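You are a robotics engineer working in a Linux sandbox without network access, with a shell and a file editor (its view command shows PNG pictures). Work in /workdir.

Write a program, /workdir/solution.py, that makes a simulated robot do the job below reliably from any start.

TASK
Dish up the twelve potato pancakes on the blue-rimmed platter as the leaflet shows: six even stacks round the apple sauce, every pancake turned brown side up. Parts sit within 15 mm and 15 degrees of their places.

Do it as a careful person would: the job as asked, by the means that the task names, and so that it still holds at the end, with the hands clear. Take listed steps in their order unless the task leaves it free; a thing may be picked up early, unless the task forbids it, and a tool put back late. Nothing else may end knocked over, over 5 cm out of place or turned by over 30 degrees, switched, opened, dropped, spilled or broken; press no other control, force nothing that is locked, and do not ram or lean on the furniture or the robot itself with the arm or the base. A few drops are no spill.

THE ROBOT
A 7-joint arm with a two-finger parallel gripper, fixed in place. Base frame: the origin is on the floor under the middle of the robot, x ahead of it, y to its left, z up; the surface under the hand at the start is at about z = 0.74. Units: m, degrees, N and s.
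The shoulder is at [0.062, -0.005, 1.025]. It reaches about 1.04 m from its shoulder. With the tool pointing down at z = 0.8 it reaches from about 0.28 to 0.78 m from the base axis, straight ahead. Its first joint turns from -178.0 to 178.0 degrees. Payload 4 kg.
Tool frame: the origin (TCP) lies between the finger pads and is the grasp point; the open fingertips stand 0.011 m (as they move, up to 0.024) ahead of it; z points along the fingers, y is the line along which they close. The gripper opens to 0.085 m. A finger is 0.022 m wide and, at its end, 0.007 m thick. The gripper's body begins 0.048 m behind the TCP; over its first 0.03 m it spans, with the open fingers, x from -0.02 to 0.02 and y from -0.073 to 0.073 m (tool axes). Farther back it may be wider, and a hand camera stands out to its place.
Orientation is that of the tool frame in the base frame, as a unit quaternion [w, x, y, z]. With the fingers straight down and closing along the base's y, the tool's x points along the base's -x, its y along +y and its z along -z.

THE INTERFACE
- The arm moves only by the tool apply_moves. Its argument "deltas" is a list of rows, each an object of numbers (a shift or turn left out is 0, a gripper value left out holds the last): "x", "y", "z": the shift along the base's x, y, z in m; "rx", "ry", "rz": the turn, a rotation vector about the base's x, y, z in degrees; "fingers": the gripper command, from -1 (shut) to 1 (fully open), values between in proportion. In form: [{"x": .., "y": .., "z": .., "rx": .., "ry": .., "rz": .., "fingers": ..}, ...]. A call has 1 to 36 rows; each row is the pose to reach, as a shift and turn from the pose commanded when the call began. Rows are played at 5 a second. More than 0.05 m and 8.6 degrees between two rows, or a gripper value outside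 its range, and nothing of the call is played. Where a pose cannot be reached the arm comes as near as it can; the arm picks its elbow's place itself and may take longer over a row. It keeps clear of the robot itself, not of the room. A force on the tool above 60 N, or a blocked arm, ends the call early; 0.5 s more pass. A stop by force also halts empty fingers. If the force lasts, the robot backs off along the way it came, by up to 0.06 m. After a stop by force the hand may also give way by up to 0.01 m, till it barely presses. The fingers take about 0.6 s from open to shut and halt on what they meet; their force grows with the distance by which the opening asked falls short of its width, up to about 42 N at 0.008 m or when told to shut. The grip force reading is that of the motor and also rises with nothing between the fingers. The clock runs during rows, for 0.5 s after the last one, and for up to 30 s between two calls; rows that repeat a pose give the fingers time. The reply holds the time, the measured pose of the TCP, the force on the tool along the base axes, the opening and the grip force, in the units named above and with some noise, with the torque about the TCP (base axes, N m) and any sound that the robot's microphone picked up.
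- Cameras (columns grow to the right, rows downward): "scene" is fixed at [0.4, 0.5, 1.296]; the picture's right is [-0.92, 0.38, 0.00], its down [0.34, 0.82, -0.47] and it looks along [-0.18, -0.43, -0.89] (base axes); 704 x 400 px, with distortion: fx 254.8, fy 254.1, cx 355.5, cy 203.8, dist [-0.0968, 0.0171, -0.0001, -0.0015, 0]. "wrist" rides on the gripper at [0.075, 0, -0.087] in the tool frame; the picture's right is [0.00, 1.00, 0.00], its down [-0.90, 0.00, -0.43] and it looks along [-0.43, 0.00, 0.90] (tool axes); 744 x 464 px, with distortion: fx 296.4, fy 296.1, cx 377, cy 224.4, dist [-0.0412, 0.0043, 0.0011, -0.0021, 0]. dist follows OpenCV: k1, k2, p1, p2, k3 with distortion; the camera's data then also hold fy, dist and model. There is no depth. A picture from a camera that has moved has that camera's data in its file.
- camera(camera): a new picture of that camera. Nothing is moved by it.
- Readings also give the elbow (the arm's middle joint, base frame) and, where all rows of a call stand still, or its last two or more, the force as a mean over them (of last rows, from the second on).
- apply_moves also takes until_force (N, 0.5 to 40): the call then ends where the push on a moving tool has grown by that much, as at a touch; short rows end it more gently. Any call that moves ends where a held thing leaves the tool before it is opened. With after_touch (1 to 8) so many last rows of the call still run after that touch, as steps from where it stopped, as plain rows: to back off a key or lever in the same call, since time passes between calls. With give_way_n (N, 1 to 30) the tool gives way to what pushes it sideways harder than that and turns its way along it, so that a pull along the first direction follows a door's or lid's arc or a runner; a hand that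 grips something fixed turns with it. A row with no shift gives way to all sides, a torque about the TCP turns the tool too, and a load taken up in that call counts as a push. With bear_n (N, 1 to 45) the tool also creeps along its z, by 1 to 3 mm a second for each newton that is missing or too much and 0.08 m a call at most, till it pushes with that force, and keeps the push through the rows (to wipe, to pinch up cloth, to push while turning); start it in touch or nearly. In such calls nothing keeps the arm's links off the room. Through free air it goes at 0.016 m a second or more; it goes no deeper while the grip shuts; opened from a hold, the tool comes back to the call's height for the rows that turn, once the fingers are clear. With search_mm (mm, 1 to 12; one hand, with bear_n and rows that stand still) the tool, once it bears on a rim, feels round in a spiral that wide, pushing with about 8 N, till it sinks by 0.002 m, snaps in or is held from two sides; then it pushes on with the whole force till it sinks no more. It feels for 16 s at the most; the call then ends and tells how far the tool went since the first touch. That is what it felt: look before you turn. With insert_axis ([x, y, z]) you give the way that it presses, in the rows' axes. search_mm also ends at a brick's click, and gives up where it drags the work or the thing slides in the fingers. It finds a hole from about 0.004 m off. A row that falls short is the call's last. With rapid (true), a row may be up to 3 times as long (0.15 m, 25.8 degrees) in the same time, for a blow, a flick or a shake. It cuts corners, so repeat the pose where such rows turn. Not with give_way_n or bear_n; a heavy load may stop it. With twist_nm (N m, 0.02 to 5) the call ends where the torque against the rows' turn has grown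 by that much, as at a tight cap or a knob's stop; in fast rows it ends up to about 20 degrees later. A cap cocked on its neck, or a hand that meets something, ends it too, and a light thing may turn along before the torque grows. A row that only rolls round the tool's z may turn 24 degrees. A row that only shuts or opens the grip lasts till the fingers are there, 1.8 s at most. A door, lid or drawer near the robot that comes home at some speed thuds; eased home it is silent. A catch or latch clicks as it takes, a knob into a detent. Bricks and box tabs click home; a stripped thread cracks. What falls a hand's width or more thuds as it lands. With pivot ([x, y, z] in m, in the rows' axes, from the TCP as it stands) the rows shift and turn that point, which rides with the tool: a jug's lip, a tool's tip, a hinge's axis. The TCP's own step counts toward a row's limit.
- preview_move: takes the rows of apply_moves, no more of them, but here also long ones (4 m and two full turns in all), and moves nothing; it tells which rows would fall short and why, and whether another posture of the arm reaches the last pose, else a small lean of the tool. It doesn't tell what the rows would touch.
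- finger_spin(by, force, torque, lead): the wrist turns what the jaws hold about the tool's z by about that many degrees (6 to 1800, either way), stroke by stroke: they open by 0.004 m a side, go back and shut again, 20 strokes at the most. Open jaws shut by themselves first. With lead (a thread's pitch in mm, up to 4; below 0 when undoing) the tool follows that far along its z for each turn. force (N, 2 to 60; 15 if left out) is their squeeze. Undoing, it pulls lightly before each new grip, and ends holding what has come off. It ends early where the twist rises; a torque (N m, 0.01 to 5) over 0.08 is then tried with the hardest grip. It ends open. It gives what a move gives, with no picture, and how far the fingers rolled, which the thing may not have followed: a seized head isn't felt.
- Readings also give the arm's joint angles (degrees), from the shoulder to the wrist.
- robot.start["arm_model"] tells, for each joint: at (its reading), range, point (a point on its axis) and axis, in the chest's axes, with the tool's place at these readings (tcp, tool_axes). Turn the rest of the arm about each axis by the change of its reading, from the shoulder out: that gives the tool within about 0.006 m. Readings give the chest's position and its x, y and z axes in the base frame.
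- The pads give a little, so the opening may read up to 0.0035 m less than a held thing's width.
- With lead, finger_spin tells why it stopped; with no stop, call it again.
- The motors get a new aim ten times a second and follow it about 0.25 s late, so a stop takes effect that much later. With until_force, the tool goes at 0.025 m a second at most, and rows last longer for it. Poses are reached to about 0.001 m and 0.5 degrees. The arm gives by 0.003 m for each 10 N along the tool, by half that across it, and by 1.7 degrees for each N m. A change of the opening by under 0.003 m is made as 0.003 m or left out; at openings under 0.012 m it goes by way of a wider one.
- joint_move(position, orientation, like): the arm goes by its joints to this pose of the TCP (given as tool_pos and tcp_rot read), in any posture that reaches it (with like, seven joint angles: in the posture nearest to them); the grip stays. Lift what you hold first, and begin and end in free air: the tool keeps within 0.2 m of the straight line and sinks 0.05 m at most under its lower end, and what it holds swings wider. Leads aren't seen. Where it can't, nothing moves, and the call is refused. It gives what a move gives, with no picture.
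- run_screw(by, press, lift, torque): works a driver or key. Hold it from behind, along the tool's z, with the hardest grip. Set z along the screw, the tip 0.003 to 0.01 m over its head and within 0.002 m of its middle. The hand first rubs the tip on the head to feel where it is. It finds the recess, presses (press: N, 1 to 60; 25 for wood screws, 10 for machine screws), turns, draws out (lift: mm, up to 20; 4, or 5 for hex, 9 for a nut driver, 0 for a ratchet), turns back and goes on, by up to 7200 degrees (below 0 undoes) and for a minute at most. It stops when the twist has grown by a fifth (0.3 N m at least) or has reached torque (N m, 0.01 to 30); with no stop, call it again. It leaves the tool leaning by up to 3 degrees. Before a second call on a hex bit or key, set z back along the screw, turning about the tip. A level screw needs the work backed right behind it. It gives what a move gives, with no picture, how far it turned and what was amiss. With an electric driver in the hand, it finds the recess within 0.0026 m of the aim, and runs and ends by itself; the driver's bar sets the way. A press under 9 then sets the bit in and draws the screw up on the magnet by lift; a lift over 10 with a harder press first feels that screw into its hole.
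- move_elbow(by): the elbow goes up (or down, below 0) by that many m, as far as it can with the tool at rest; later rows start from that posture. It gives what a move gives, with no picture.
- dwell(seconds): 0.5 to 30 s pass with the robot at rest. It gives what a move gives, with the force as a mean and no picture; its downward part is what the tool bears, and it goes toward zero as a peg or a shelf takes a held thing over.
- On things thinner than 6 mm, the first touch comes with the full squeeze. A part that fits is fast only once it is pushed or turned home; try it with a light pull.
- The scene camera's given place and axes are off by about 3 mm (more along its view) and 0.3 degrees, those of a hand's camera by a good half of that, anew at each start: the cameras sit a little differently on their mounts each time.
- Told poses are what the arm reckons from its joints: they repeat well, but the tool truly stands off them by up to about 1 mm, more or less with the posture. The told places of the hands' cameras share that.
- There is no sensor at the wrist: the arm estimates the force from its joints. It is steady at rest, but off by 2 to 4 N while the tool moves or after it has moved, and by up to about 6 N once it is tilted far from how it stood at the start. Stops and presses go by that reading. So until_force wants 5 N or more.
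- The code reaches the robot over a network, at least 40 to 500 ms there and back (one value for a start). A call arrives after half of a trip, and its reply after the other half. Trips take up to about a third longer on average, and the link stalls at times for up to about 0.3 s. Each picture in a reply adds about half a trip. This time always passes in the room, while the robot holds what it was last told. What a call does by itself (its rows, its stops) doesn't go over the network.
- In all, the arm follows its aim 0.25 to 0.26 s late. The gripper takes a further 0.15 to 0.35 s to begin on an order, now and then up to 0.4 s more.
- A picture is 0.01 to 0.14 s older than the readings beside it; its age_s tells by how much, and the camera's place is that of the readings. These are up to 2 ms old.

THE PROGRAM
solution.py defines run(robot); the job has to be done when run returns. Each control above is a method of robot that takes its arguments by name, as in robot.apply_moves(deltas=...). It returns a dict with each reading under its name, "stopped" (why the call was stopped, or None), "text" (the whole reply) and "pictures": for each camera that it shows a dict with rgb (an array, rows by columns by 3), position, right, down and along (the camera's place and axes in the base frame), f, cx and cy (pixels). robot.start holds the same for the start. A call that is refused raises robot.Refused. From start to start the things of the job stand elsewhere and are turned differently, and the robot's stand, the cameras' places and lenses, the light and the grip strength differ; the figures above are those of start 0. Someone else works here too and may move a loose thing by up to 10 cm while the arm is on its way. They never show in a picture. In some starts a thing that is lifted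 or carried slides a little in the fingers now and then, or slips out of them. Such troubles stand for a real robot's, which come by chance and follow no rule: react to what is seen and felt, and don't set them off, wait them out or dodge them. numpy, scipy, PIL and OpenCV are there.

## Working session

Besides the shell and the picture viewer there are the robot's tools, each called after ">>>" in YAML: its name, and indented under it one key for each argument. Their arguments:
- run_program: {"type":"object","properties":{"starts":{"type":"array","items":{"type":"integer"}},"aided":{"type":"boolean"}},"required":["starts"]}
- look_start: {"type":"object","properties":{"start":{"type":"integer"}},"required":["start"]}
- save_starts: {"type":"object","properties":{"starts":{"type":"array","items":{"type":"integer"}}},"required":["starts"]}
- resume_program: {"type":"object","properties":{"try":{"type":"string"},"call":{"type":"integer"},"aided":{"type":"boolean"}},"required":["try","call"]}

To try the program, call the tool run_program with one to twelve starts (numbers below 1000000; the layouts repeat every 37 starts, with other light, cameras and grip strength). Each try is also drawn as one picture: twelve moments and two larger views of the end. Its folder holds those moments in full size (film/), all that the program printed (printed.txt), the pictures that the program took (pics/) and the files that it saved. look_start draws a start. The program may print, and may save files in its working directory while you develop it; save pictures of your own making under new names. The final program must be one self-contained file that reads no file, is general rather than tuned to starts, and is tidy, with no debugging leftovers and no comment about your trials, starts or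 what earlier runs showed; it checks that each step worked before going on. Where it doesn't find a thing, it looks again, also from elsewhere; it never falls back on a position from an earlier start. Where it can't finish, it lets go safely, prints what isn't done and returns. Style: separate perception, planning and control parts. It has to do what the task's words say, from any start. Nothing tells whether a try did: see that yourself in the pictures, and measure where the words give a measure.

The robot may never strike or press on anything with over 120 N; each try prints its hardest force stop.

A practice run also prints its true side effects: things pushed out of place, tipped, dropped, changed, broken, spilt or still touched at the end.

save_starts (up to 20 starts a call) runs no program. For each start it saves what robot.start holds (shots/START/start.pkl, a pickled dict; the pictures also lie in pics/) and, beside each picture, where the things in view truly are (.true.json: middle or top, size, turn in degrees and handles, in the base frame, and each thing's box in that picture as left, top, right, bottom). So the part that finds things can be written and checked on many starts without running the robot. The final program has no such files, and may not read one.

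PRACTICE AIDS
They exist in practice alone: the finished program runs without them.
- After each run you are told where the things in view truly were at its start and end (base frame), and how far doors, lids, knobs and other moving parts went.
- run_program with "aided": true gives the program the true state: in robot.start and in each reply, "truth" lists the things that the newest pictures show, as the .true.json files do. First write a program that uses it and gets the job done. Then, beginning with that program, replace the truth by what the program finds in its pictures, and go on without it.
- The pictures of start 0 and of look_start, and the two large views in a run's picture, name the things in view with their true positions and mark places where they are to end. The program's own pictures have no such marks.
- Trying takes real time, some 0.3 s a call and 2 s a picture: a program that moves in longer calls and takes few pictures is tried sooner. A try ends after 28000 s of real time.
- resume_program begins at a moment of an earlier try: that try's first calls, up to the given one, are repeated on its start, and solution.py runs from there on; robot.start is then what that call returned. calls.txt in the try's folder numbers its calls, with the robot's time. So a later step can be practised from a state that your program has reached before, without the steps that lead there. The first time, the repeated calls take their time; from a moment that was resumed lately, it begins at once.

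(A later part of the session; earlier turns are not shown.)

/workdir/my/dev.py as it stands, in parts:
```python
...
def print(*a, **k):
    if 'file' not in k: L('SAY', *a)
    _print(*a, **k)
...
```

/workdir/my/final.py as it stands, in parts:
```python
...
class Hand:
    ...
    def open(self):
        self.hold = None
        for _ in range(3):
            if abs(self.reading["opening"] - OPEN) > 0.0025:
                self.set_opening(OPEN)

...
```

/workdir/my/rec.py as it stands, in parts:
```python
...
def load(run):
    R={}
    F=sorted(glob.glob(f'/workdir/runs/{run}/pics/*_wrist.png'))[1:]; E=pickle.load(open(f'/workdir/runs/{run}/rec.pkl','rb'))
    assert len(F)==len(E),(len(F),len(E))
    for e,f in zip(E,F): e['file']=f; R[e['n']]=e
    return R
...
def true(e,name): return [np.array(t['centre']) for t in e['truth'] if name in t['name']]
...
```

>>> run_program:
  starts: [0,22,32]
  aided: true

```text
start 0: the program ran to its end; ended at 1085 s after 531 calls; force stops 0; side effects: none; picture: runs/009_start0/film.png
truly, at the start (base frame, m): round platter middle [0.501, 0.201, 0.748], turned -47.0 degrees; apple sauce cup middle [0.714, 0.253, 0.76], turned -38.0 degrees; fried potato pancake middle [0.197, 0.349, 0.764], turned -39.0 degrees; fried potato pancake middle [0.266, 0.292, 0.764], turned 8.0 degrees; fried potato pancake middle [0.253, 0.418, 0.764], turned 55.0 degrees; fried potato pancake middle [0.323, 0.362, 0.764], turned 102.0 degrees; fried potato pancake middle [0.28, 0.546, 0.758], turned 100.0 degrees; fried potato pancake middle [0.38, 0.432, 0.764], turned -164.0 degrees; fried potato pancake middle [0.579, -0.01, 0.764], turned -124.0 degrees; fried potato pancake middle [0.669, -0.102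, 0.764], turned 72.0 degrees; fried potato pancake middle [0.635, 0.127, 0.763], turned 56.0 degrees; fried potato pancake middle [0.706, -0.011, 0.764], turned 17.0 degrees; fried potato pancake middle [0.742, 0.159, 0.76], turned 62.0 degrees; fried potato pancake middle [0.813, -0.064, 0.746], turned -36.0 degrees; draining rack middle [0.675, 0.021, 0.749], turned -46.0 degrees
truly, at the end (base frame, m): round platter middle [0.501, 0.201, 0.748], turned -47.0 degrees; apple sauce cup middle [0.501, 0.201, 0.766], turned 11.0 degrees; fried potato pancake middle [0.422, 0.191, 0.752], turned -90.0 degrees; fried potato pancake middle [0.453, 0.265, 0.764], turned 132.0 degrees; fried potato pancake middle [0.422, 0.191, 0.764], turned 32.0 degrees; fried potato pancake middle [0.453, 0.265, 0.752], turned 112.0 degrees; fried potato pancake middle [0.468, 0.121, 0.764], turned 24.0 degrees; fried potato pancake middle [0.534, 0.274, 0.764], turned 74.0 degrees; fried potato pancake middle [0.55, 0.135, 0.764], turned -60.0 degrees; fried potato pancake middle [0.469, 0.126, 0.752], turned 113.0 degrees; fried potato pancake middle [0.55, 0.135, 0.752], turned 37.0 degrees; fried potato pancake middle [0.582, 0.209, 0.764], turned 8.0 degrees; fried potato pancake middle [0.534, 0.274, 0.752], turned -46.0 degrees; fried potato pancake middle [0.583, 0.209, 0.752], turned -26.0 degrees; draining rack middle [0.675, 0.021, 0.749], turned -45.0 degrees; draining rack middle [0.289, 0.389, 0.749], turned -40.0 degrees
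Looking again, because the load slipped out of the fingers.
Looking again, because a pancake is not where it was seen.
Not done: 11 of 12 pancakes are in their places, brown side up.
EVAL n 12 worst mm 14 tilts 0 z [0.752, 0.764] cup [0] time 1084.9

start 22: the program ran to its end; ended at 1376 s after 732 calls; force stops 0; side effects: none; picture: runs/009_start22/film.png
truly, at the start (base frame, m): round platter middle [0.47, -0.056, 0.748], turned -89.0 degrees; apple sauce cup middle [0.634, -0.148, 0.76], turned -88.0 degrees; fried potato pancake middle [0.409, 0.321, 0.764], turned 19.0 degrees; fried potato pancake middle [0.386, 0.217, 0.764], turned -56.0 degrees; fried potato pancake middle [0.494, 0.284, 0.764], turned -9.0 degrees; fried potato pancake middle [0.474, 0.196, 0.764], turned 38.0 degrees; fried potato pancake middle [0.582, 0.264, 0.764], turned 85.0 degrees; fried potato pancake middle [0.561, 0.176, 0.764], turned 132.0 degrees; fried potato pancake middle [0.357, -0.269, 0.764], turned -169.0 degrees; fried potato pancake middle [0.467, -0.472, 0.746], turned -31.0 degrees; fried potato pancake middle [0.335, -0.411, 0.761], turned 131.0 degrees; fried potato pancake middle [0.446, -0.36, 0.764], turned -28.0 degrees; fried potato pancake middle [0.6, -0.278, 0.756], turned 12.0 degrees; fried potato pancake middle [0.566, -0.43, 0.755], turned -62.0 degrees; draining rack middle [0.484, 0.24, 0.749], turned -103.0 degrees
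truly, at the end (base frame, m): round platter middle [0.47, -0.056, 0.748], turned -89.0 degrees; apple sauce cup middle [0.472, -0.054, 0.766], turned -88.0 degrees; fried potato pancake middle [0.403, -0.01, 0.752], turned 1.0 degrees; fried potato pancake middle [0.478, 0.02, 0.764], turned -45.0 degrees; fried potato pancake middle [0.538, -0.098, 0.764], turned 21.0 degrees; fried potato pancake middle [0.476, 0.024, 0.752], turned 68.0 degrees; fried potato pancake middle [0.545, -0.017, 0.752], turned 74.0 degrees; fried potato pancake middle [0.543, -0.018, 0.764], turned 60.0 degrees; fried potato pancake middle [0.396, -0.09, 0.764], turned 130.0 degrees; fried potato pancake middle [0.539, -0.099, 0.752], turned 58.0 degrees; fried potato pancake middle [0.396, -0.092, 0.752], turned 65.0 degrees; fried potato pancake middle [0.466, -0.136, 0.764], turned -33.0 degrees; fried potato pancake middle [0.466, -0.135, 0.752], turned 92.0 degrees; fried potato pancake middle [0.412, -0.011, 0.764], turned -127.0 degrees; draining rack middle [0.446, -0.313, 0.749], turned -90.0 degrees; draining rack middle [0.484, 0.24, 0.749], turned -103.0 degrees
Looking again, because the thing to take is not where it was seen.
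Looking again, because the load met something on its way down.
Looking again, because the load slipped out of the fingers.
Looking again, because the fingers got no proper grip.
Looking again, because the arm fell short of a pose.
Looking again, because the load slipped out of the fingers.
Looking again, because the fingers met something on their way down.
Looking again, because the fingers met something on their way down.
Looking again, because the load met something on its way down.
Not done: 10 of 12 pancakes are in their places, brown side up.
EVAL n 12 worst mm 13 tilts 0 z [0.752, 0.764] cup [3] time 1376.0

start 32: the program ran to its end; ended at 1128 s after 648 calls; force stops 0; side effects: cake broken; cake broken; cake broken; picture: runs/009_start32/film.png
truly, at the start (base frame, m): round platter middle [0.397, 0.318, 0.748], turned -40.0 degrees; apple sauce cup middle [0.627, 0.338, 0.76], turned -50.0 degrees; fried potato pancake middle [0.078, 0.509, 0.764], turned 155.0 degrees; fried potato pancake middle [0.171, 0.432, 0.764], turned -2.0 degrees; fried potato pancake middle [0.179, 0.559, 0.764], turned 45.0 degrees; fried potato pancake middle [0.238, 0.491, 0.764], turned 92.0 degrees; fried potato pancake middle [0.227, 0.676, 0.759], turned -155.0 degrees; fried potato pancake middle [0.306, 0.55, 0.764], turned -174.0 degrees; fried potato pancake middle [0.488, 0.085, 0.764], turned -123.0 degrees; fried potato pancake middle [0.661, 0.004, 0.746], turned -146.0 degrees; fried potato pancake middle [0.571, 0.207, 0.764], turned 62.0 degrees; fried potato pancake middle [0.615, 0.085, 0.764], turned 18.0 degrees; fried potato pancake middle [0.542, 0.007, 0.764], turned -134.0 degrees; fried potato pancake middle [0.726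, 0.106, 0.757], turned 55.0 degrees; draining rack middle [0.209, 0.525, 0.749], turned -49.0 degrees
truly, at the end (base frame, m): round platter middle [0.397, 0.318, 0.748], turned -40.0 degrees; apple sauce cup middle [0.397, 0.319, 0.766], turned -40.0 degrees; fried potato pancake middle [0.41, 0.397, 0.752], turned 116.0 degrees; fried potato pancake middle [0.335, 0.37, 0.764], turned 161.0 degrees; fried potato pancake middle [0.32, 0.29, 0.764], turned 62.0 degrees; fried potato pancake middle [0.334, 0.369, 0.752], turned 63.0 degrees; fried potato pancake middle [0.321, 0.29, 0.752], turned -88.0 degrees; fried potato pancake middle [0.409, 0.397, 0.764], turned 96.0 degrees; fried potato pancake middle [0.384, 0.237, 0.764], turned 163.0 degrees; fried potato pancake middle [0.46, 0.268, 0.764], turned -145.0 degrees; fried potato pancake middle [0.461, 0.266, 0.752], turned 103.0 degrees; fried potato pancake middle [0.614, 0.089, 0.764], turned 20.0 degrees; fried potato pancake middle [0.385, 0.238, 0.752], turned -85.0 degrees; fried potato pancake middle [0.468, 0.347, 0.752], turned -80.0 degrees; draining rack middle [0.583, 0.117, 0.749], turned -45.0 degrees; draining rack middle [0.209, 0.524, 0.749], turned -49.0 degrees
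Looking again, because the thing to take is not where it was seen.
Looking again, because the load met something on its way down.
Looking again, because the fingers got no proper grip.
Looking again, because the fingers got no proper grip.
Looking again, because the fingers got no proper grip.
Looking again, because no way to take hold.
Looking again, because no way to take hold.
Looking again, because no way to take hold.
Not done: 10 of 12 pancakes are in their places, brown side up.
EVAL n 12 worst mm 235 tilts 180 z [0.752, 0.764] cup [1] time 1127.9
```

```bash
cd /workdir; grep -n -E "SAY|plan_|REFUSED" runs/009_start0/log.txt | cut -c1-150; n=$(grep -n "SAY Looking" runs/009_start0/log.txt | head -1 | cut -d: -f1); sed -n "$((n-22)),$((n+2))p" runs/009_start0/log.txt | cut -c1-200
```

```text
30:15 29s plan_cup hd 60 tilt 10 holdtilt 10 cost 0.5 platter [714.1 251.1 775.9] (0.1s)
40:24 50s plan_release hd 110 cost 0.3 [502.  198.5 783.9] (0.0s)
57:37 78s plan_pancake hd 140 tilt 20 holdtilt -20 cost 1.0 platter [634.  128.4 783.1] (0.4s)
66:45 96s plan_release hd 120 cost 1.9 [548.9 137.2 773.1] (0.0s)
86:58 123s plan_pancake hd 100 tilt 10 holdtilt -10 cost 2.5 platter [323.1 364.4 782.2] (0.4s)
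95:66 140s plan_release hd 110 cost 1.8 [452.  267.9 772.2] (0.0s)
112:79 165s plan_pancake hd 20 tilt 19 holdtilt 40 cost 1.2 platter [746.4 166.2 779.2] (0.1s)
121:87 181s plan_release hd 270 cost 3.4 [533.6 280.6 772.7] (0.0s)
141:100 216s plan_pancake hd 80 tilt 10 holdtilt -10 cost 2.5 platter [197.5 351.  782.2] (0.5s)
150:108 232s plan_release hd 30 cost 2.0 [423.8 192.3 772.2] (0.0s)
172:121 255s plan_pancake hd 40 tilt 10 holdtilt 10 cost 2.3 platter [ 667.6 -104.5  782.2] (0.4s)
181:129 273s plan_release hd 80 cost 2.6 [469.2 122.5 772.2] (0.0s)
203:142 300s plan_pancake hd 130 tilt 23 holdtilt 10 cost 1.1 platter [275.1 549.7 776.5] (0.3s)
212:150 316s SAY Looking again, because the load slipped out of the fingers.
251:170 351s plan_pancake hd -30 tilt 20 holdtilt 20 cost 2.5 platter [811.7 -63.  765.1] (0.2s)
260:178 369s plan_release hd -20 cost 3.2 [580.  210.4 773.1] (0.0s)
282:191 393s plan_pancake hd 260 tilt 50 holdtilt -50 cost 2.7 TURN [578.2 -18.7 781.3] (0.2s)
291:199 410s plan_release hd 80 cost 0.8 [596.9 -31.8 788.5] (0.0s)
292:199 410s REFUSED joint_move it found no way there; nothing moved {'position': [0.5969331500314288, -0.03182821485815268, 0.8335166445903155], 'ori
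296:202 421s plan_release hd 80 cost 0.8 [596.4 -35.  790.4] (0.0s)
307:211 444s plan_pancake hd -60 tilt 10 holdtilt -10 cost 2.3 platter [599.6 -32.4 782.2] (0.5s)
316:219 463s plan_release hd -50 cost 1.6 [552.7 132.4 784.2] (0.0s)
338:232 487s plan_pancake hd 130 tilt 45 holdtilt -45 cost 2.7 TURN [262.5 295.5 782. ] (0.2s)
347:240 504s plan_release hd 160 cost 2.4 [249.6 305.5 787.2] (0.0s)
359:250 534s plan_pancake hd 90 tilt 10 holdtilt -10 cost 2.5 platter [248.9 308.6 782.2] (0.5s)
368:258 550s plan_release hd 120 cost 1.7 [452.1 267.4 784.2] (0.0s)
391:271 576s plan_pancake hd -30 tilt 45 holdtilt -45 cost 2.6 TURN [387.8 426.2 782. ] (0.2s)
402:281 598s plan_release hd 140 cost 1.2 [365.1 443.  787.2] (0.0s)
403:281 598s REFUSED joint_move it found no way there; nothing moved {'position': [0.36511755695088716, 0.44302951532840895, 0.8322031663618645], 'ori
417:292 629s plan_pancake hd 80 tilt 10 holdtilt -10 cost 2.3 platter [365.7 446.6 782.2] (0.5s)
426:300 645s plan_release hd 60 cost 1.7 [535.8 276.3 784.2] (0.0s)
447:313 668s plan_pancake hd 260 tilt 50 holdtilt -50 cost 3.0 TURN [705.1 -19.8 781.3] (0.2s)
458:323 689s plan_release hd -70 cost 0.9 [674.5  19.9 788.5] (0.0s)
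471:335 717s plan_pancake hd -10 tilt 0 holdtilt 0 cost 2.3 platter [678.3  18.9 780.6] (0.4s)
480:343 733s plan_release hd 10 cost 2.4 [582.3 208.9 782.6] (0.0s)
502:356 757s plan_pancake hd 160 tilt 50 holdtilt -50 cost 2.7 TURN [246.8 420.2 781.3] (0.1s)
511:364 775s plan_release hd 150 cost 1.3 [291.9 387.2 788.5] (0.0s)
523:375 804s plan_pancake hd 60 tilt 10 holdtilt -10 cost 2.3 platter [283.1 392.3 782.2] (0.4s)
532:383 820s plan_release hd 20 cost 1.9 [424.5 192.1 784.2] (0.0s)
536:385 823s plan_release hd 20 cost 2.1 [427.8 193.3 784.8] (0.0s)
556:398 846s SAY Looking again, because a pancake is not where it was seen.
587:416 875s plan_pancake hd -41 tilt 1 holdtilt -30 cost 0.4 platter [274.6 547.8 777.5] (0.4s)
597:425 898s plan_release hd 20 cost 2.0 [423.4 191.2 785.3] (0.0s)
621:438 924s plan_pancake hd 30 tilt 10 holdtilt -10 cost 2.4 platter [422.6 191.2 794.2] (0.4s)
630:446 939s plan_release hd 40 cost 2.4 [472.2 127.5 784.2] (0.0s)
634:448 941s plan_release hd 250 cost 4.2 [464.2 110.4 778.8] (0.0s)
759:529 1085s SAY Not done: 11 of 12 pancakes are in their places, brown side up.
760:529 1085s SAY EVAL n 12 worst mm 14 tilts 0 z [0.752, 0.764] cup [0] time 1084.9
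138 293s find_platter [501.6 200.2 746. ] err [ 0.6 -0.8] (0.0s)
138 293s find_food cup [501.2 200.5 766. ] err [ 0.2 -0.5]
      [534.6 272.5 752. ] L1 B tilt 0 mis 0.08 err [ 0.6 -1.5  0. ] tilt 0
      [550.2 135.4 752. ] L1 B tilt 0 mis 0.11 err [0.2 0.4 0. ] tilt 0
      [470.3 125.3 752. ] L1 B tilt 0 mis 0.06 err [0.3 0.3 0. ] tilt 0
      [454.1 264.3 752. ] L1 B tilt 0 mis 0.07 err [ 1.1 -0.7  0. ] tilt 0
      [421.9 191.4 752. ] L1 B tilt 0 mis 0.05 err [-0.1  0.4  0. ] tilt 0 (0.2s)
139 298s   . swing [0.217, 0.5026, 0.9047] [69 28 -2 99 -3 38 14] F [-0.6, -0.7, -0.9] op 0.0728 0.1 dq 2 err [-0.5  1.  -0.2] 
141 300s   . slide [0.3368, 0.4863, 0.9045] [54 33 -4 91 -7 43 30] F [-1.8, -0.8, -0.6] op 0.0728 0.1  
142 300s find_food cup None
      [280.7 545.5 759.5] L1 B tilt 32 mis 0.04 err [ 0.7 -0.5  1.5] tilt 30
      [380.1 431.6 764. ] L1 P tilt 0 mis 0.18 err [0.1 0.6 0. ] tilt 180
      [253.2 418.9 764. ] L1 P tilt 0 mis 0.13 err [0.2 0.9 0. ] tilt 180 (0.2s)
142 300s plan_pancake hd 130 tilt 23 holdtilt 10 cost 1.1 platter [275.1 549.7 776.5] (0.3s)
143 304s   . swing [0.2748, 0.5492, 0.8348] [79 56  0 60 21 75 43] F [0.6, -0.2, -0.8] op 0.0728 0.1 dq 0 err [-0.3 -0.5 -0.3] 
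144 307s   . lower [0.2755, 0.5496, 0.7932] [79 60  0 61 21 72 42] F [1.1, -0.7, -0.6] op 0.0728 0.0  
145 307s lies_as_believed True (0.0s)
146 311s   . lower [0.2749, 0.5501, 0.777] [79 61  0 62 21 69 40] F [-0.1, -0.4, -1.7] op 0.0728 0.0  
147 313s   . set_opening [0.2748, 0.5519, 0.7803] [79 60  0 61 21 70 40] F [-0.4, 0.2, 3.0] op 0.0508 2.8  
148 315s   . set_opening [0.2748, 0.5519, 0.7803] [79 60  0 61 21 70 40] F [-0.4, 0.3, 3.0] op 0.0508 2.7  
149 315s fit_in_hand [  2.3   2.3 -10. ] true [ 0.9 -2.   5.1] tilt 32 (0.0s)
150 316s   . slide [0.2757, 0.5507, 0.8026] [79 59  0 61 21 72 41] F [-0.8, -0.3, -1.1] op 0.0497 0.0  stopped in row 3: the held thing left the tool; the commande
150 316s SAY Looking again, because the load slipped out of the fingers.
151 318s   . set_opening [0.2755, 0.5504, 0.8025] [79 59  0 61 21 72 41] F [-0.7, -0.7, -2.1] op 0.0728 0.0  
152 321s   . slide [0.2759, 0.5504, 0.8581] [79 55  0 58 21 78 44] F [1.1, 0.3, -2.2] op 0.0728 0.2  
```

View /workdir/runs/009_start0/film.png

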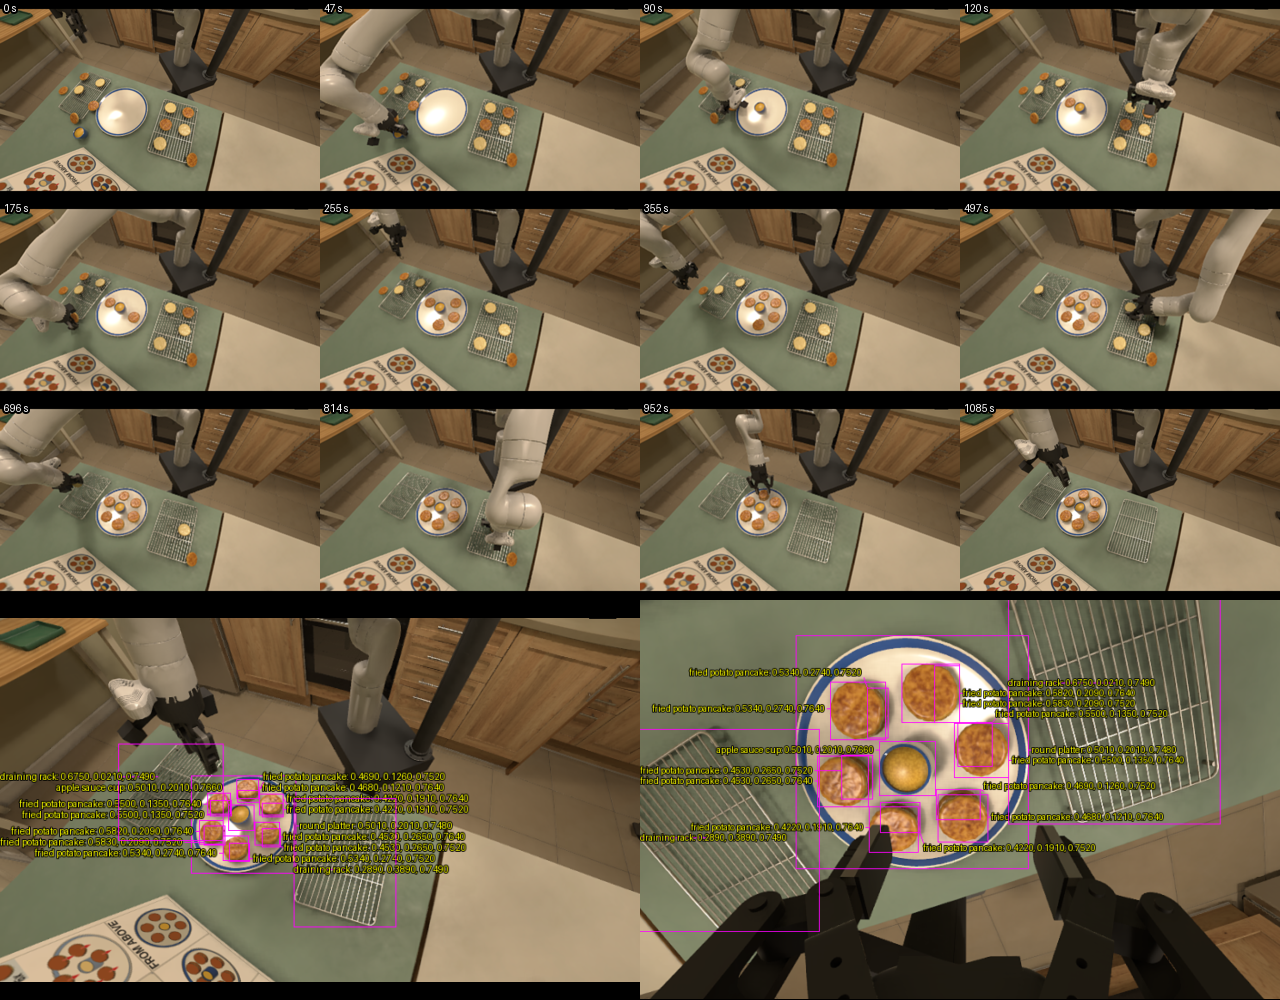

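```bash
cd /workdir; sed -n "532,700p" runs/009_start0/log.txt | grep -v -E "swing|find_rack|find_platter" | cut -c1-170 | head -120
```

```text
383 820s plan_release hd 20 cost 1.9 [424.5 192.1 784.2] (0.0s)
385 823s platter_has_moved False (0.0s)
385 823s fit_in_hand [-0.5  6.  -8.8] true [ 0.9 -0.3  4.7] tilt 5 (0.0s)
385 823s plan_release hd 20 cost 2.1 [427.8 193.3 784.8] (0.0s)
387 825s platter_has_moved False (0.0s)
387 825s fit_in_hand [-1.1  4.3 -6.4] true [ 0.7 -0.3  3.8] tilt 6 (0.0s)
388 830s   . lower [0.4276, 0.1936, 0.7862] [26 48 -1 90 -2 63 -5] F [-0.5, -1.0, 1.3] op 0.0508 3.2  
389 832s   . set_opening [0.4277, 0.1936, 0.7858] [26 48 -1 90 -2 63 -5] F [-0.7, -1.0, 0.9] op 0.0728 0.0  
390 834s   . slide [0.4276, 0.1937, 0.8366] [26 43 -1 88 -2 69 -5] F [-0.5, -0.5, 0.5] op 0.0728 0.1  
393 839s   . slide [0.5155, 0.1395, 0.9462] [ 15  22  -1 100  -1  48   9] F [0.9, 0.6, -1.8] op 0.0728 0.1  
394 839s find_food cup [501.3 200.4 766. ] err [ 0.3 -0.6]
      [419.  188.8 752. ] L1 B tilt 0 mis 0.04 err [-3.  -2.2  0. ] tilt 0
      [550.6 135.1 764. ] L2 B tilt 0 mis 0.15 err [0.6 0.1 0. ] tilt 0
      [534.5 272.9 764. ] L2 B tilt 0 mis 0.09 err [ 0.5 -1.1  0. ] tilt 0
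      [454.  264.5 764. ] L2 B tilt 0 mis 0.07 err [ 1.  -0.5  0. ] tilt 0
      [582.5 208.  764. ] L2 B tilt 0 mis 0.07 err [ 0.5 -1.   0. ] tilt 0
      [470.4 125.2 752. ] L1 B tilt 0 mis 0.07 err [0.4 0.2 0. ] tilt 0 (0.2s)
397 846s   . slide [0.839, -0.1319, 0.8934] [-12  58  -3  46   0  51   6] F [0.2, -0.1, -3.3] op 0.0728 0.1  
398 846s find_food cup None (0.3s)
398 846s SAY Looking again, because a pancake is not where it was seen.
408 859s find_food cup [501.8 199.7 766. ] err [ 0.8 -1.3]
      [282.7 540.6 758.1] L1 B tilt 29 mis 0.09 err [ 3.7 -3.4  1.1] tilt 28
      [470.4 124.7 752. ] L1 B tilt 0 mis 0.12 err [ 0.4 -0.3  0. ] tilt 0
      [454.1 264.4 764. ] L2 B tilt 0 mis 0.08 err [ 1.1 -0.6  0. ] tilt 0
      [551.1 134.2 764. ] L2 B tilt 0 mis 0.13 err [ 1.1 -0.8  0. ] tilt 0
      [535.1 272.4 764. ] L2 B tilt 0 mis 0.12 err [ 1.1 -1.6  0. ] tilt 0
      [422.4 190.5 764. ] L2 B tilt 0 mis 0.15 err [ 1.4 -0.5  0. ] tilt 0
      [583.3 207.4 764. ] L2 B tilt 0 mis 0.15 err [ 1.3 -1.6  0. ] tilt 0 (2.0s)
411 868s   . slide [0.5166, 0.1393, 0.9458] [ 16  22   0 100  -2  48   9] F [-2.0, 0.6, -0.5] op 0.0728 0.0  
412 868s find_food cup [501.2 200.4 766. ] err [ 0.2 -0.6]
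      [418.9 189.1 752. ] L1 B tilt 0 mis 0.05 err [-3.1 -1.9  0. ] tilt 0
      [550.5 135.  764. ] L2 B tilt 0 mis 0.17 err [0.5 0.  0. ] tilt 0
      [534.7 272.9 764. ] L2 B tilt 0 mis 0.10 err [ 0.7 -1.1  0. ] tilt 0
      [454.1 264.6 764. ] L2 B tilt 0 mis 0.07 err [ 1.1 -0.4  0. ] tilt 0
      [582.5 208.  764. ] L2 B tilt 0 mis 0.08 err [ 0.5 -1.   0. ] tilt 0
      [470.4 125.4 752. ] L1 B tilt 0 mis 0.08 err [0.4 0.4 0. ] tilt 0 (0.2s)
415 875s   . slide [0.319, 0.4718, 0.9051] [56 30 -5 97  2 39  6] F [-2.2, 0.5, -0.1] op 0.0728 0.0  
416 875s find_food cup None
      [279.8 543.2 759.1] L1 B tilt 31 mis 0.05 err [ 0.8 -0.8  2.1] tilt 28 (0.1s)
416 875s plan_pancake hd -41 tilt 1 holdtilt -30 cost 0.4 platter [274.6 547.8 777.5] (0.4s)
418 886s   . lower [0.2745, 0.5472, 0.7937] [  70   52    1   73    0   56 -110] F [0.0, -0.1, 1.3] op 0.0728 0.0  
419 886s lies_as_believed True (0.0s)
420 890s   . lower [0.2751, 0.5482, 0.7777] [  70   54    2   73    0   54 -110] F [-0.4, -0.2, 1.2] op 0.0728 0.1  
421 892s   . set_opening [0.275, 0.5485, 0.7787] [  70   54    2   73    0   54 -110] F [-0.5, 0.4, 3.2] op 0.0511 3.7  
422 894s   . set_opening [0.275, 0.5485, 0.7787] [  70   54    2   73    0   54 -110] F [-0.6, 0.7, 3.4] op 0.0511 4.5  
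423 896s   . set_opening [0.275, 0.5485, 0.7787] [  70   54    2   73    0   54 -110] F [-0.4, 0.7, 3.2] op 0.0511 4.3  
424 896s fit_in_hand [-0.5  3.9  1.2] true [-1.  -0.7  3.3] tilt 28 (0.0s)
425 898s   . slide [0.2745, 0.5484, 0.8361] [  70   49    2   70    0   61 -110] F [-0.6, -1.2, -1.7] op 0.0508 3.7  
425 898s plan_release hd 20 cost 2.0 [423.4 191.2 785.3] (0.0s)
427 904s platter_has_moved False (0.0s)
427 904s fit_in_hand [-2.   2.2  0.7] true [-0.8 -0.6  3.2] tilt 4 (0.0s)
428 908s   . lower [0.4236, 0.191, 0.7952] [25 53 -1 80 -2 77 -5] F [-2.6, -1.9, 4.0] op 0.0508 4.3  stopped in row 14: the force on the tool changed by as much 
429 910s   . set_opening [0.4236, 0.191, 0.7945] [25 53 -1 80 -2 77 -5] F [-2.2, -1.4, 0.9] op 0.0728 0.0  
430 912s   . slide [0.4236, 0.1909, 0.8374] [25 49 -1 79 -2 82 -5] F [-1.5, -0.5, 1.2] op 0.0728 0.0  
433 918s   . slide [0.5161, 0.1395, 0.9458] [ 15  22  -1 100  -2  48   9] F [-0.3, -0.6, 0.1] op 0.0728 0.1  
434 918s find_food cup [501.2 200.3 766. ] err [ 0.2 -0.7]
      [550.5 135.  764. ] L2 B tilt 0 mis 0.17 err [0.5 0.  0. ] tilt 0
      [534.4 272.8 764. ] L2 B tilt 0 mis 0.09 err [ 0.4 -1.2  0. ] tilt 0
      [582.5 208.1 764. ] L2 B tilt 0 mis 0.07 err [ 0.5 -0.9  0. ] tilt 0
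      [454.  264.4 764. ] L2 B tilt 0 mis 0.06 err [ 1.  -0.6  0. ] tilt 0
      [470.4 125.2 752. ] L1 B tilt 0 mis 0.07 err [0.4 0.2 0. ] tilt 0
      [420.  189.9 776. ] L3 B tilt 0 mis 0.05 err [2.  0.9 0. ] tilt 0 (0.2s)
437 924s   . slide [0.4149, 0.1192, 0.9264] [ 19  12   2 119  -4  40  13] F [-1.4, 0.1, -1.2] op 0.0728 0.0  
438 924s find_food cup [501.4 200.4 766. ] err [ 0.4 -0.6]
      [550.3 134.9 764. ] L2 B tilt 0 mis 0.07 err [ 0.3 -0.1  0. ] tilt 0
      [469.8 125.2 752. ] L1 B tilt 0 mis 0.14 err [-0.2  0.2  0. ] tilt 0
      [453.3 264.2 764. ] L2 B tilt 0 mis 0.08 err [ 0.3 -0.8  0. ] tilt 0
      [419.8 189.6 776. ] L3 B tilt 0 mis 0.18 err [1.8 0.6 0. ] tilt 0 (0.3s)
438 924s plan_pancake hd 30 tilt 10 holdtilt -10 cost 2.4 platter [422.6 191.2 794.2] (0.4s)
440 929s   . lower [0.4228, 0.1905, 0.8116] [ 28  38   0 102   1  50   2] F [-1.6, 0.1, 0.5] op 0.0728 0.1  
441 929s lies_as_believed True (0.0s)
442 933s   . lower [0.4232, 0.1917, 0.794] [ 28  40   0 102   0  48   2] F [0.2, -0.9, 1.8] op 0.0728 0.1  
443 935s   . set_opening [0.4234, 0.192, 0.7949] [ 28  40   0 102   0  48   2] F [0.1, -0.7, 3.5] op 0.0511 4.6  
444 937s   . set_opening [0.4234, 0.1919, 0.7949] [ 28  40   0 102   0  48   2] F [0.2, -0.9, 3.5] op 0.0511 4.7  
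445 937s fit_in_hand [ 5.1  2.2 11.8] true [-2.5 -0.1  2.2] tilt 0 (0.0s)
446 939s   . slide [0.4226, 0.1913, 0.8384] [ 27  36  -1 100   1  55   2] F [-0.7, -1.5, 0.0] op 0.0511 4.9  
446 939s plan_release hd 40 cost 2.4 [472.2 127.5 784.2] (0.0s)
448 941s platter_has_moved False (0.0s)
448 941s fit_in_hand [-3.4  1.1 -8.2] true [-2.2 -0.2  2.1] tilt 0 (0.0s)
448 941s plan_release hd 250 cost 4.2 [464.2 110.4 778.8] (0.0s)
450 947s platter_has_moved False (0.0s)
450 947s fit_in_hand [-2.9  0.8 -6.7] true [-3.1  0.6  1.8] tilt 20 (0.0s)
451 952s   . lower [0.4642, 0.1099, 0.7794] [-10  40  -5 125 -74  27 -33] F [0.4, -0.1, 1.8] op 0.0514 4.8  
452 954s   . set_opening [0.4643, 0.1099, 0.7786] [-10  40  -5 125 -75  27 -33] F [-0.4, 0.9, -0.9] op 0.0721 0.1  
453 956s   . slide [0.4638, 0.11, 0.8288] [ -6  32   0 124 -63  33 -48] F [-1.5, -0.4, 0.2] op 0.0721 0.1  
456 964s   . slide [0.5156, 0.1397, 0.9458] [ 15  22  -1 100  -2  48   9] F [-0.1, 0.8, -1.1] op 0.0721 0.0  
457 964s find_food cup [501.3 200.3 766. ] err [ 0.3 -0.7]
      [550.5 135.  764. ] L2 B tilt 0 mis 0.16 err [0.5 0.  0. ] tilt 0
      [534.6 272.8 764. ] L2 B tilt 0 mis 0.09 err [ 0.6 -1.2  0. ] tilt 0
      [419.4 188.6 752. ] L1 B tilt 0 mis 0.06 err [-2.6 -2.4  0. ] tilt 0
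      [454.1 264.5 764. ] L2 B tilt 0 mis 0.06 err [ 1.1 -0.5  0. ] tilt 0
      [582.5 208.  764. ] L2 B tilt 0 mis 0.06 err [ 0.5 -1.   0. ] tilt 0
      [469.8 122.3 764. ] L2 B tilt 0 mis 0.14 err [1.8 1.3 0. ] tilt 0 (0.3s)
471 984s find_food cup [501.9 199.3 766. ] err [ 0.9 -1.7]
      [551.2 133.8 764. ] L2 B tilt 0 mis 0.13 err [ 1.2 -1.2  0. ] tilt 0
      [535.3 272.  764. ] L2 B tilt 0 mis 0.13 err [ 1.3 -2.   0. ] tilt 0
      [583.4 206.9 764. ] L2 B tilt 0 mis 0.15 err [ 1.4 -2.1  0. ] tilt 0
      [469.6 121.8 764. ] L2 B tilt 0 mis 0.19 err [1.6 0.8 0. ] tilt 0
      [453.9 264.  764. ] L2 B tilt 0 mis 0.09 err [ 0.9 -1.   0. ] tilt 0
      [422.4 190.1 764. ] L2 B tilt 0 mis 0.16 err [ 0.4 -0.9  0. ] tilt 0 (2.3s)
474 995s   . slide [0.5169, 0.1378, 0.9467] [ 15  22  -1 100  -2  48   9] F [-0.6, 1.0, 0.4] op 0.0721 0.1  
475 995s find_food cup [501.1 200.4 766. ] err [ 0.1 -0.6]
      [550.4 134.9 764. ] L2 B tilt 0 mis 0.16 err [ 0.4 -0.1  0. ] tilt 0
      [534.4 272.8 764. ] L2 B tilt 0 mis 0.09 err [ 0.4 -1.2  0. ] tilt 0
      [419.4 188.6 752. ] L1 B tilt 0 mis 0.05 err [-2.6 -2.4  0. ] tilt 0
      [582.5 208.  764. ] L2 B tilt 0 mis 0.06 err [ 0.5 -1.   0. ] tilt 0
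      [454.  264.5 764. ] L2 B tilt 0 mis 0.04 err [ 1.  -0.5  0. ] tilt 0
      [469.6 122.1 764. ] L2 B tilt 0 mis 0.14 err [1.6 1.1 0. ] tilt 0 (0.2s)
489 1016s find_food cup [502.  199.3 766. ] err [ 1.  -1.7]
      [454.2 264.  764. ] L2 B tilt 0 mis 0.10 err [ 1.2 -1.   0. ] tilt 0
      [535.4 272.  764. ] L2 B tilt 0 mis 0.21 err [ 1.4 -2.   0. ] tilt 0
      [469.6 122.  764. ] L2 B tilt 0 mis 0.22 err [1.6 1.  0. ] tilt 0
      [422.6 190.4 764. ] L2 B tilt 0 mis 0.13 err [ 0.6 -0.6  0. ] tilt 0
      [551.2 134.  764. ] L2 B tilt 0 mis 0.13 err [ 1.2 -1.   0. ] tilt 0
      [583.6 206.9 764. ] L2 B tilt 0 mis 0.18 err [ 1.6 -2.1  0. ] tilt 0 (2.1s)
492 1025s   . slide [0.5162, 0.1382, 0.9462] [ 14  22  -2 100  -1  49   9] F [-1.6, 0.1, -1.3] op 0.0721 0.1  
493 1025s find_food cup [501.1 200.4 766. ] err [ 0.1 -0.6]
      [550.3 135.  764. ] L2 B tilt 0 mis 0.16 err [ 0.3 -0.   0. ] tilt 0
      [419.1 188.7 752. ] L1 B tilt 0 mis 0.06 err [-2.9 -2.3  0. ] tilt 0
```

```bash
cd /workdir; python3 - <<'EOF'
import json,glob,numpy as np
for n in range(37):
    T=[]
    for f in glob.glob(f'shots/{n}/pics/*.true.json'):
        d=json.load(open(f)); T+= d if isinstance(d,list) else d.get('things',[])
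    def g(s): 
        x=[t for t in T if s in t['name']]; return x[0] if x else None
    p,l,c=g('round platter'),g('platter leaflet'),g('sauce cup')
    print(n,p and p['yaw'],l and l['yaw'],c and c['yaw'],end=' | ')
print(); print(set(t['name'] for t in T)); print(p)
EOF
```

```text
0 -47.0 None -38.0 | 1 -46.0 None -45.0 | 2 54.0 None -43.0 | 3 -47.0 None -45.0 | 4 -48.0 None -45.0 | 5 -95.0 None -87.0 | 6 46.0 None -40.0 | 7 -57.0 None -45.0 | 8 -45.0 None -49.0 | 9 -44.0 None -45.0 | 10 -42.0 None -59.0 | 11 -51.0 None -42.0 | 12 -49.0 None -38.0 | 13 -136.0 None -36.0 | 14 -47.0 None -42.0 | 15 -52.0 None -45.0 | 16 -50.0 None -27.0 | 17 49.0 None -45.0 | 18 -45.0 None -45.0 | 19 -93.0 None -90.0 | 20 -49.0 None -41.0 | 21 -44.0 None -40.0 | 22 -89.0 None -88.0 | 23 -47.0 None -48.0 | 24 86.0 -96.0 -84.0 | 25 -55.0 None -48.0 | 26 58.0 None -44.0 | 27 -44.0 None -45.0 | 28 -50.0 None -45.0 | 29 -44.0 None -43.0 | 30 -46.0 None -48.0 | 31 53.0 None -52.0 | 32 -40.0 None -50.0 | 33 -57.0 None -45.0 | 34 46.0 None -35.0 | 35 -134.0 None -48.0 | 36 -49.0 None -45.0 | 
{'fried potato pancake', 'apple sauce cup', 'draining rack', 'round platter'}
{'name': 'round platter', 'centre': [0.504, 0.301, 0.748], 'size': [0.27, 0.27, 0.016], 'yaw': -49.0, 'tilt': 0, 'foot_top_z': [0.74, 0.755], 'box': [494, 63, 698, 263]}
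```

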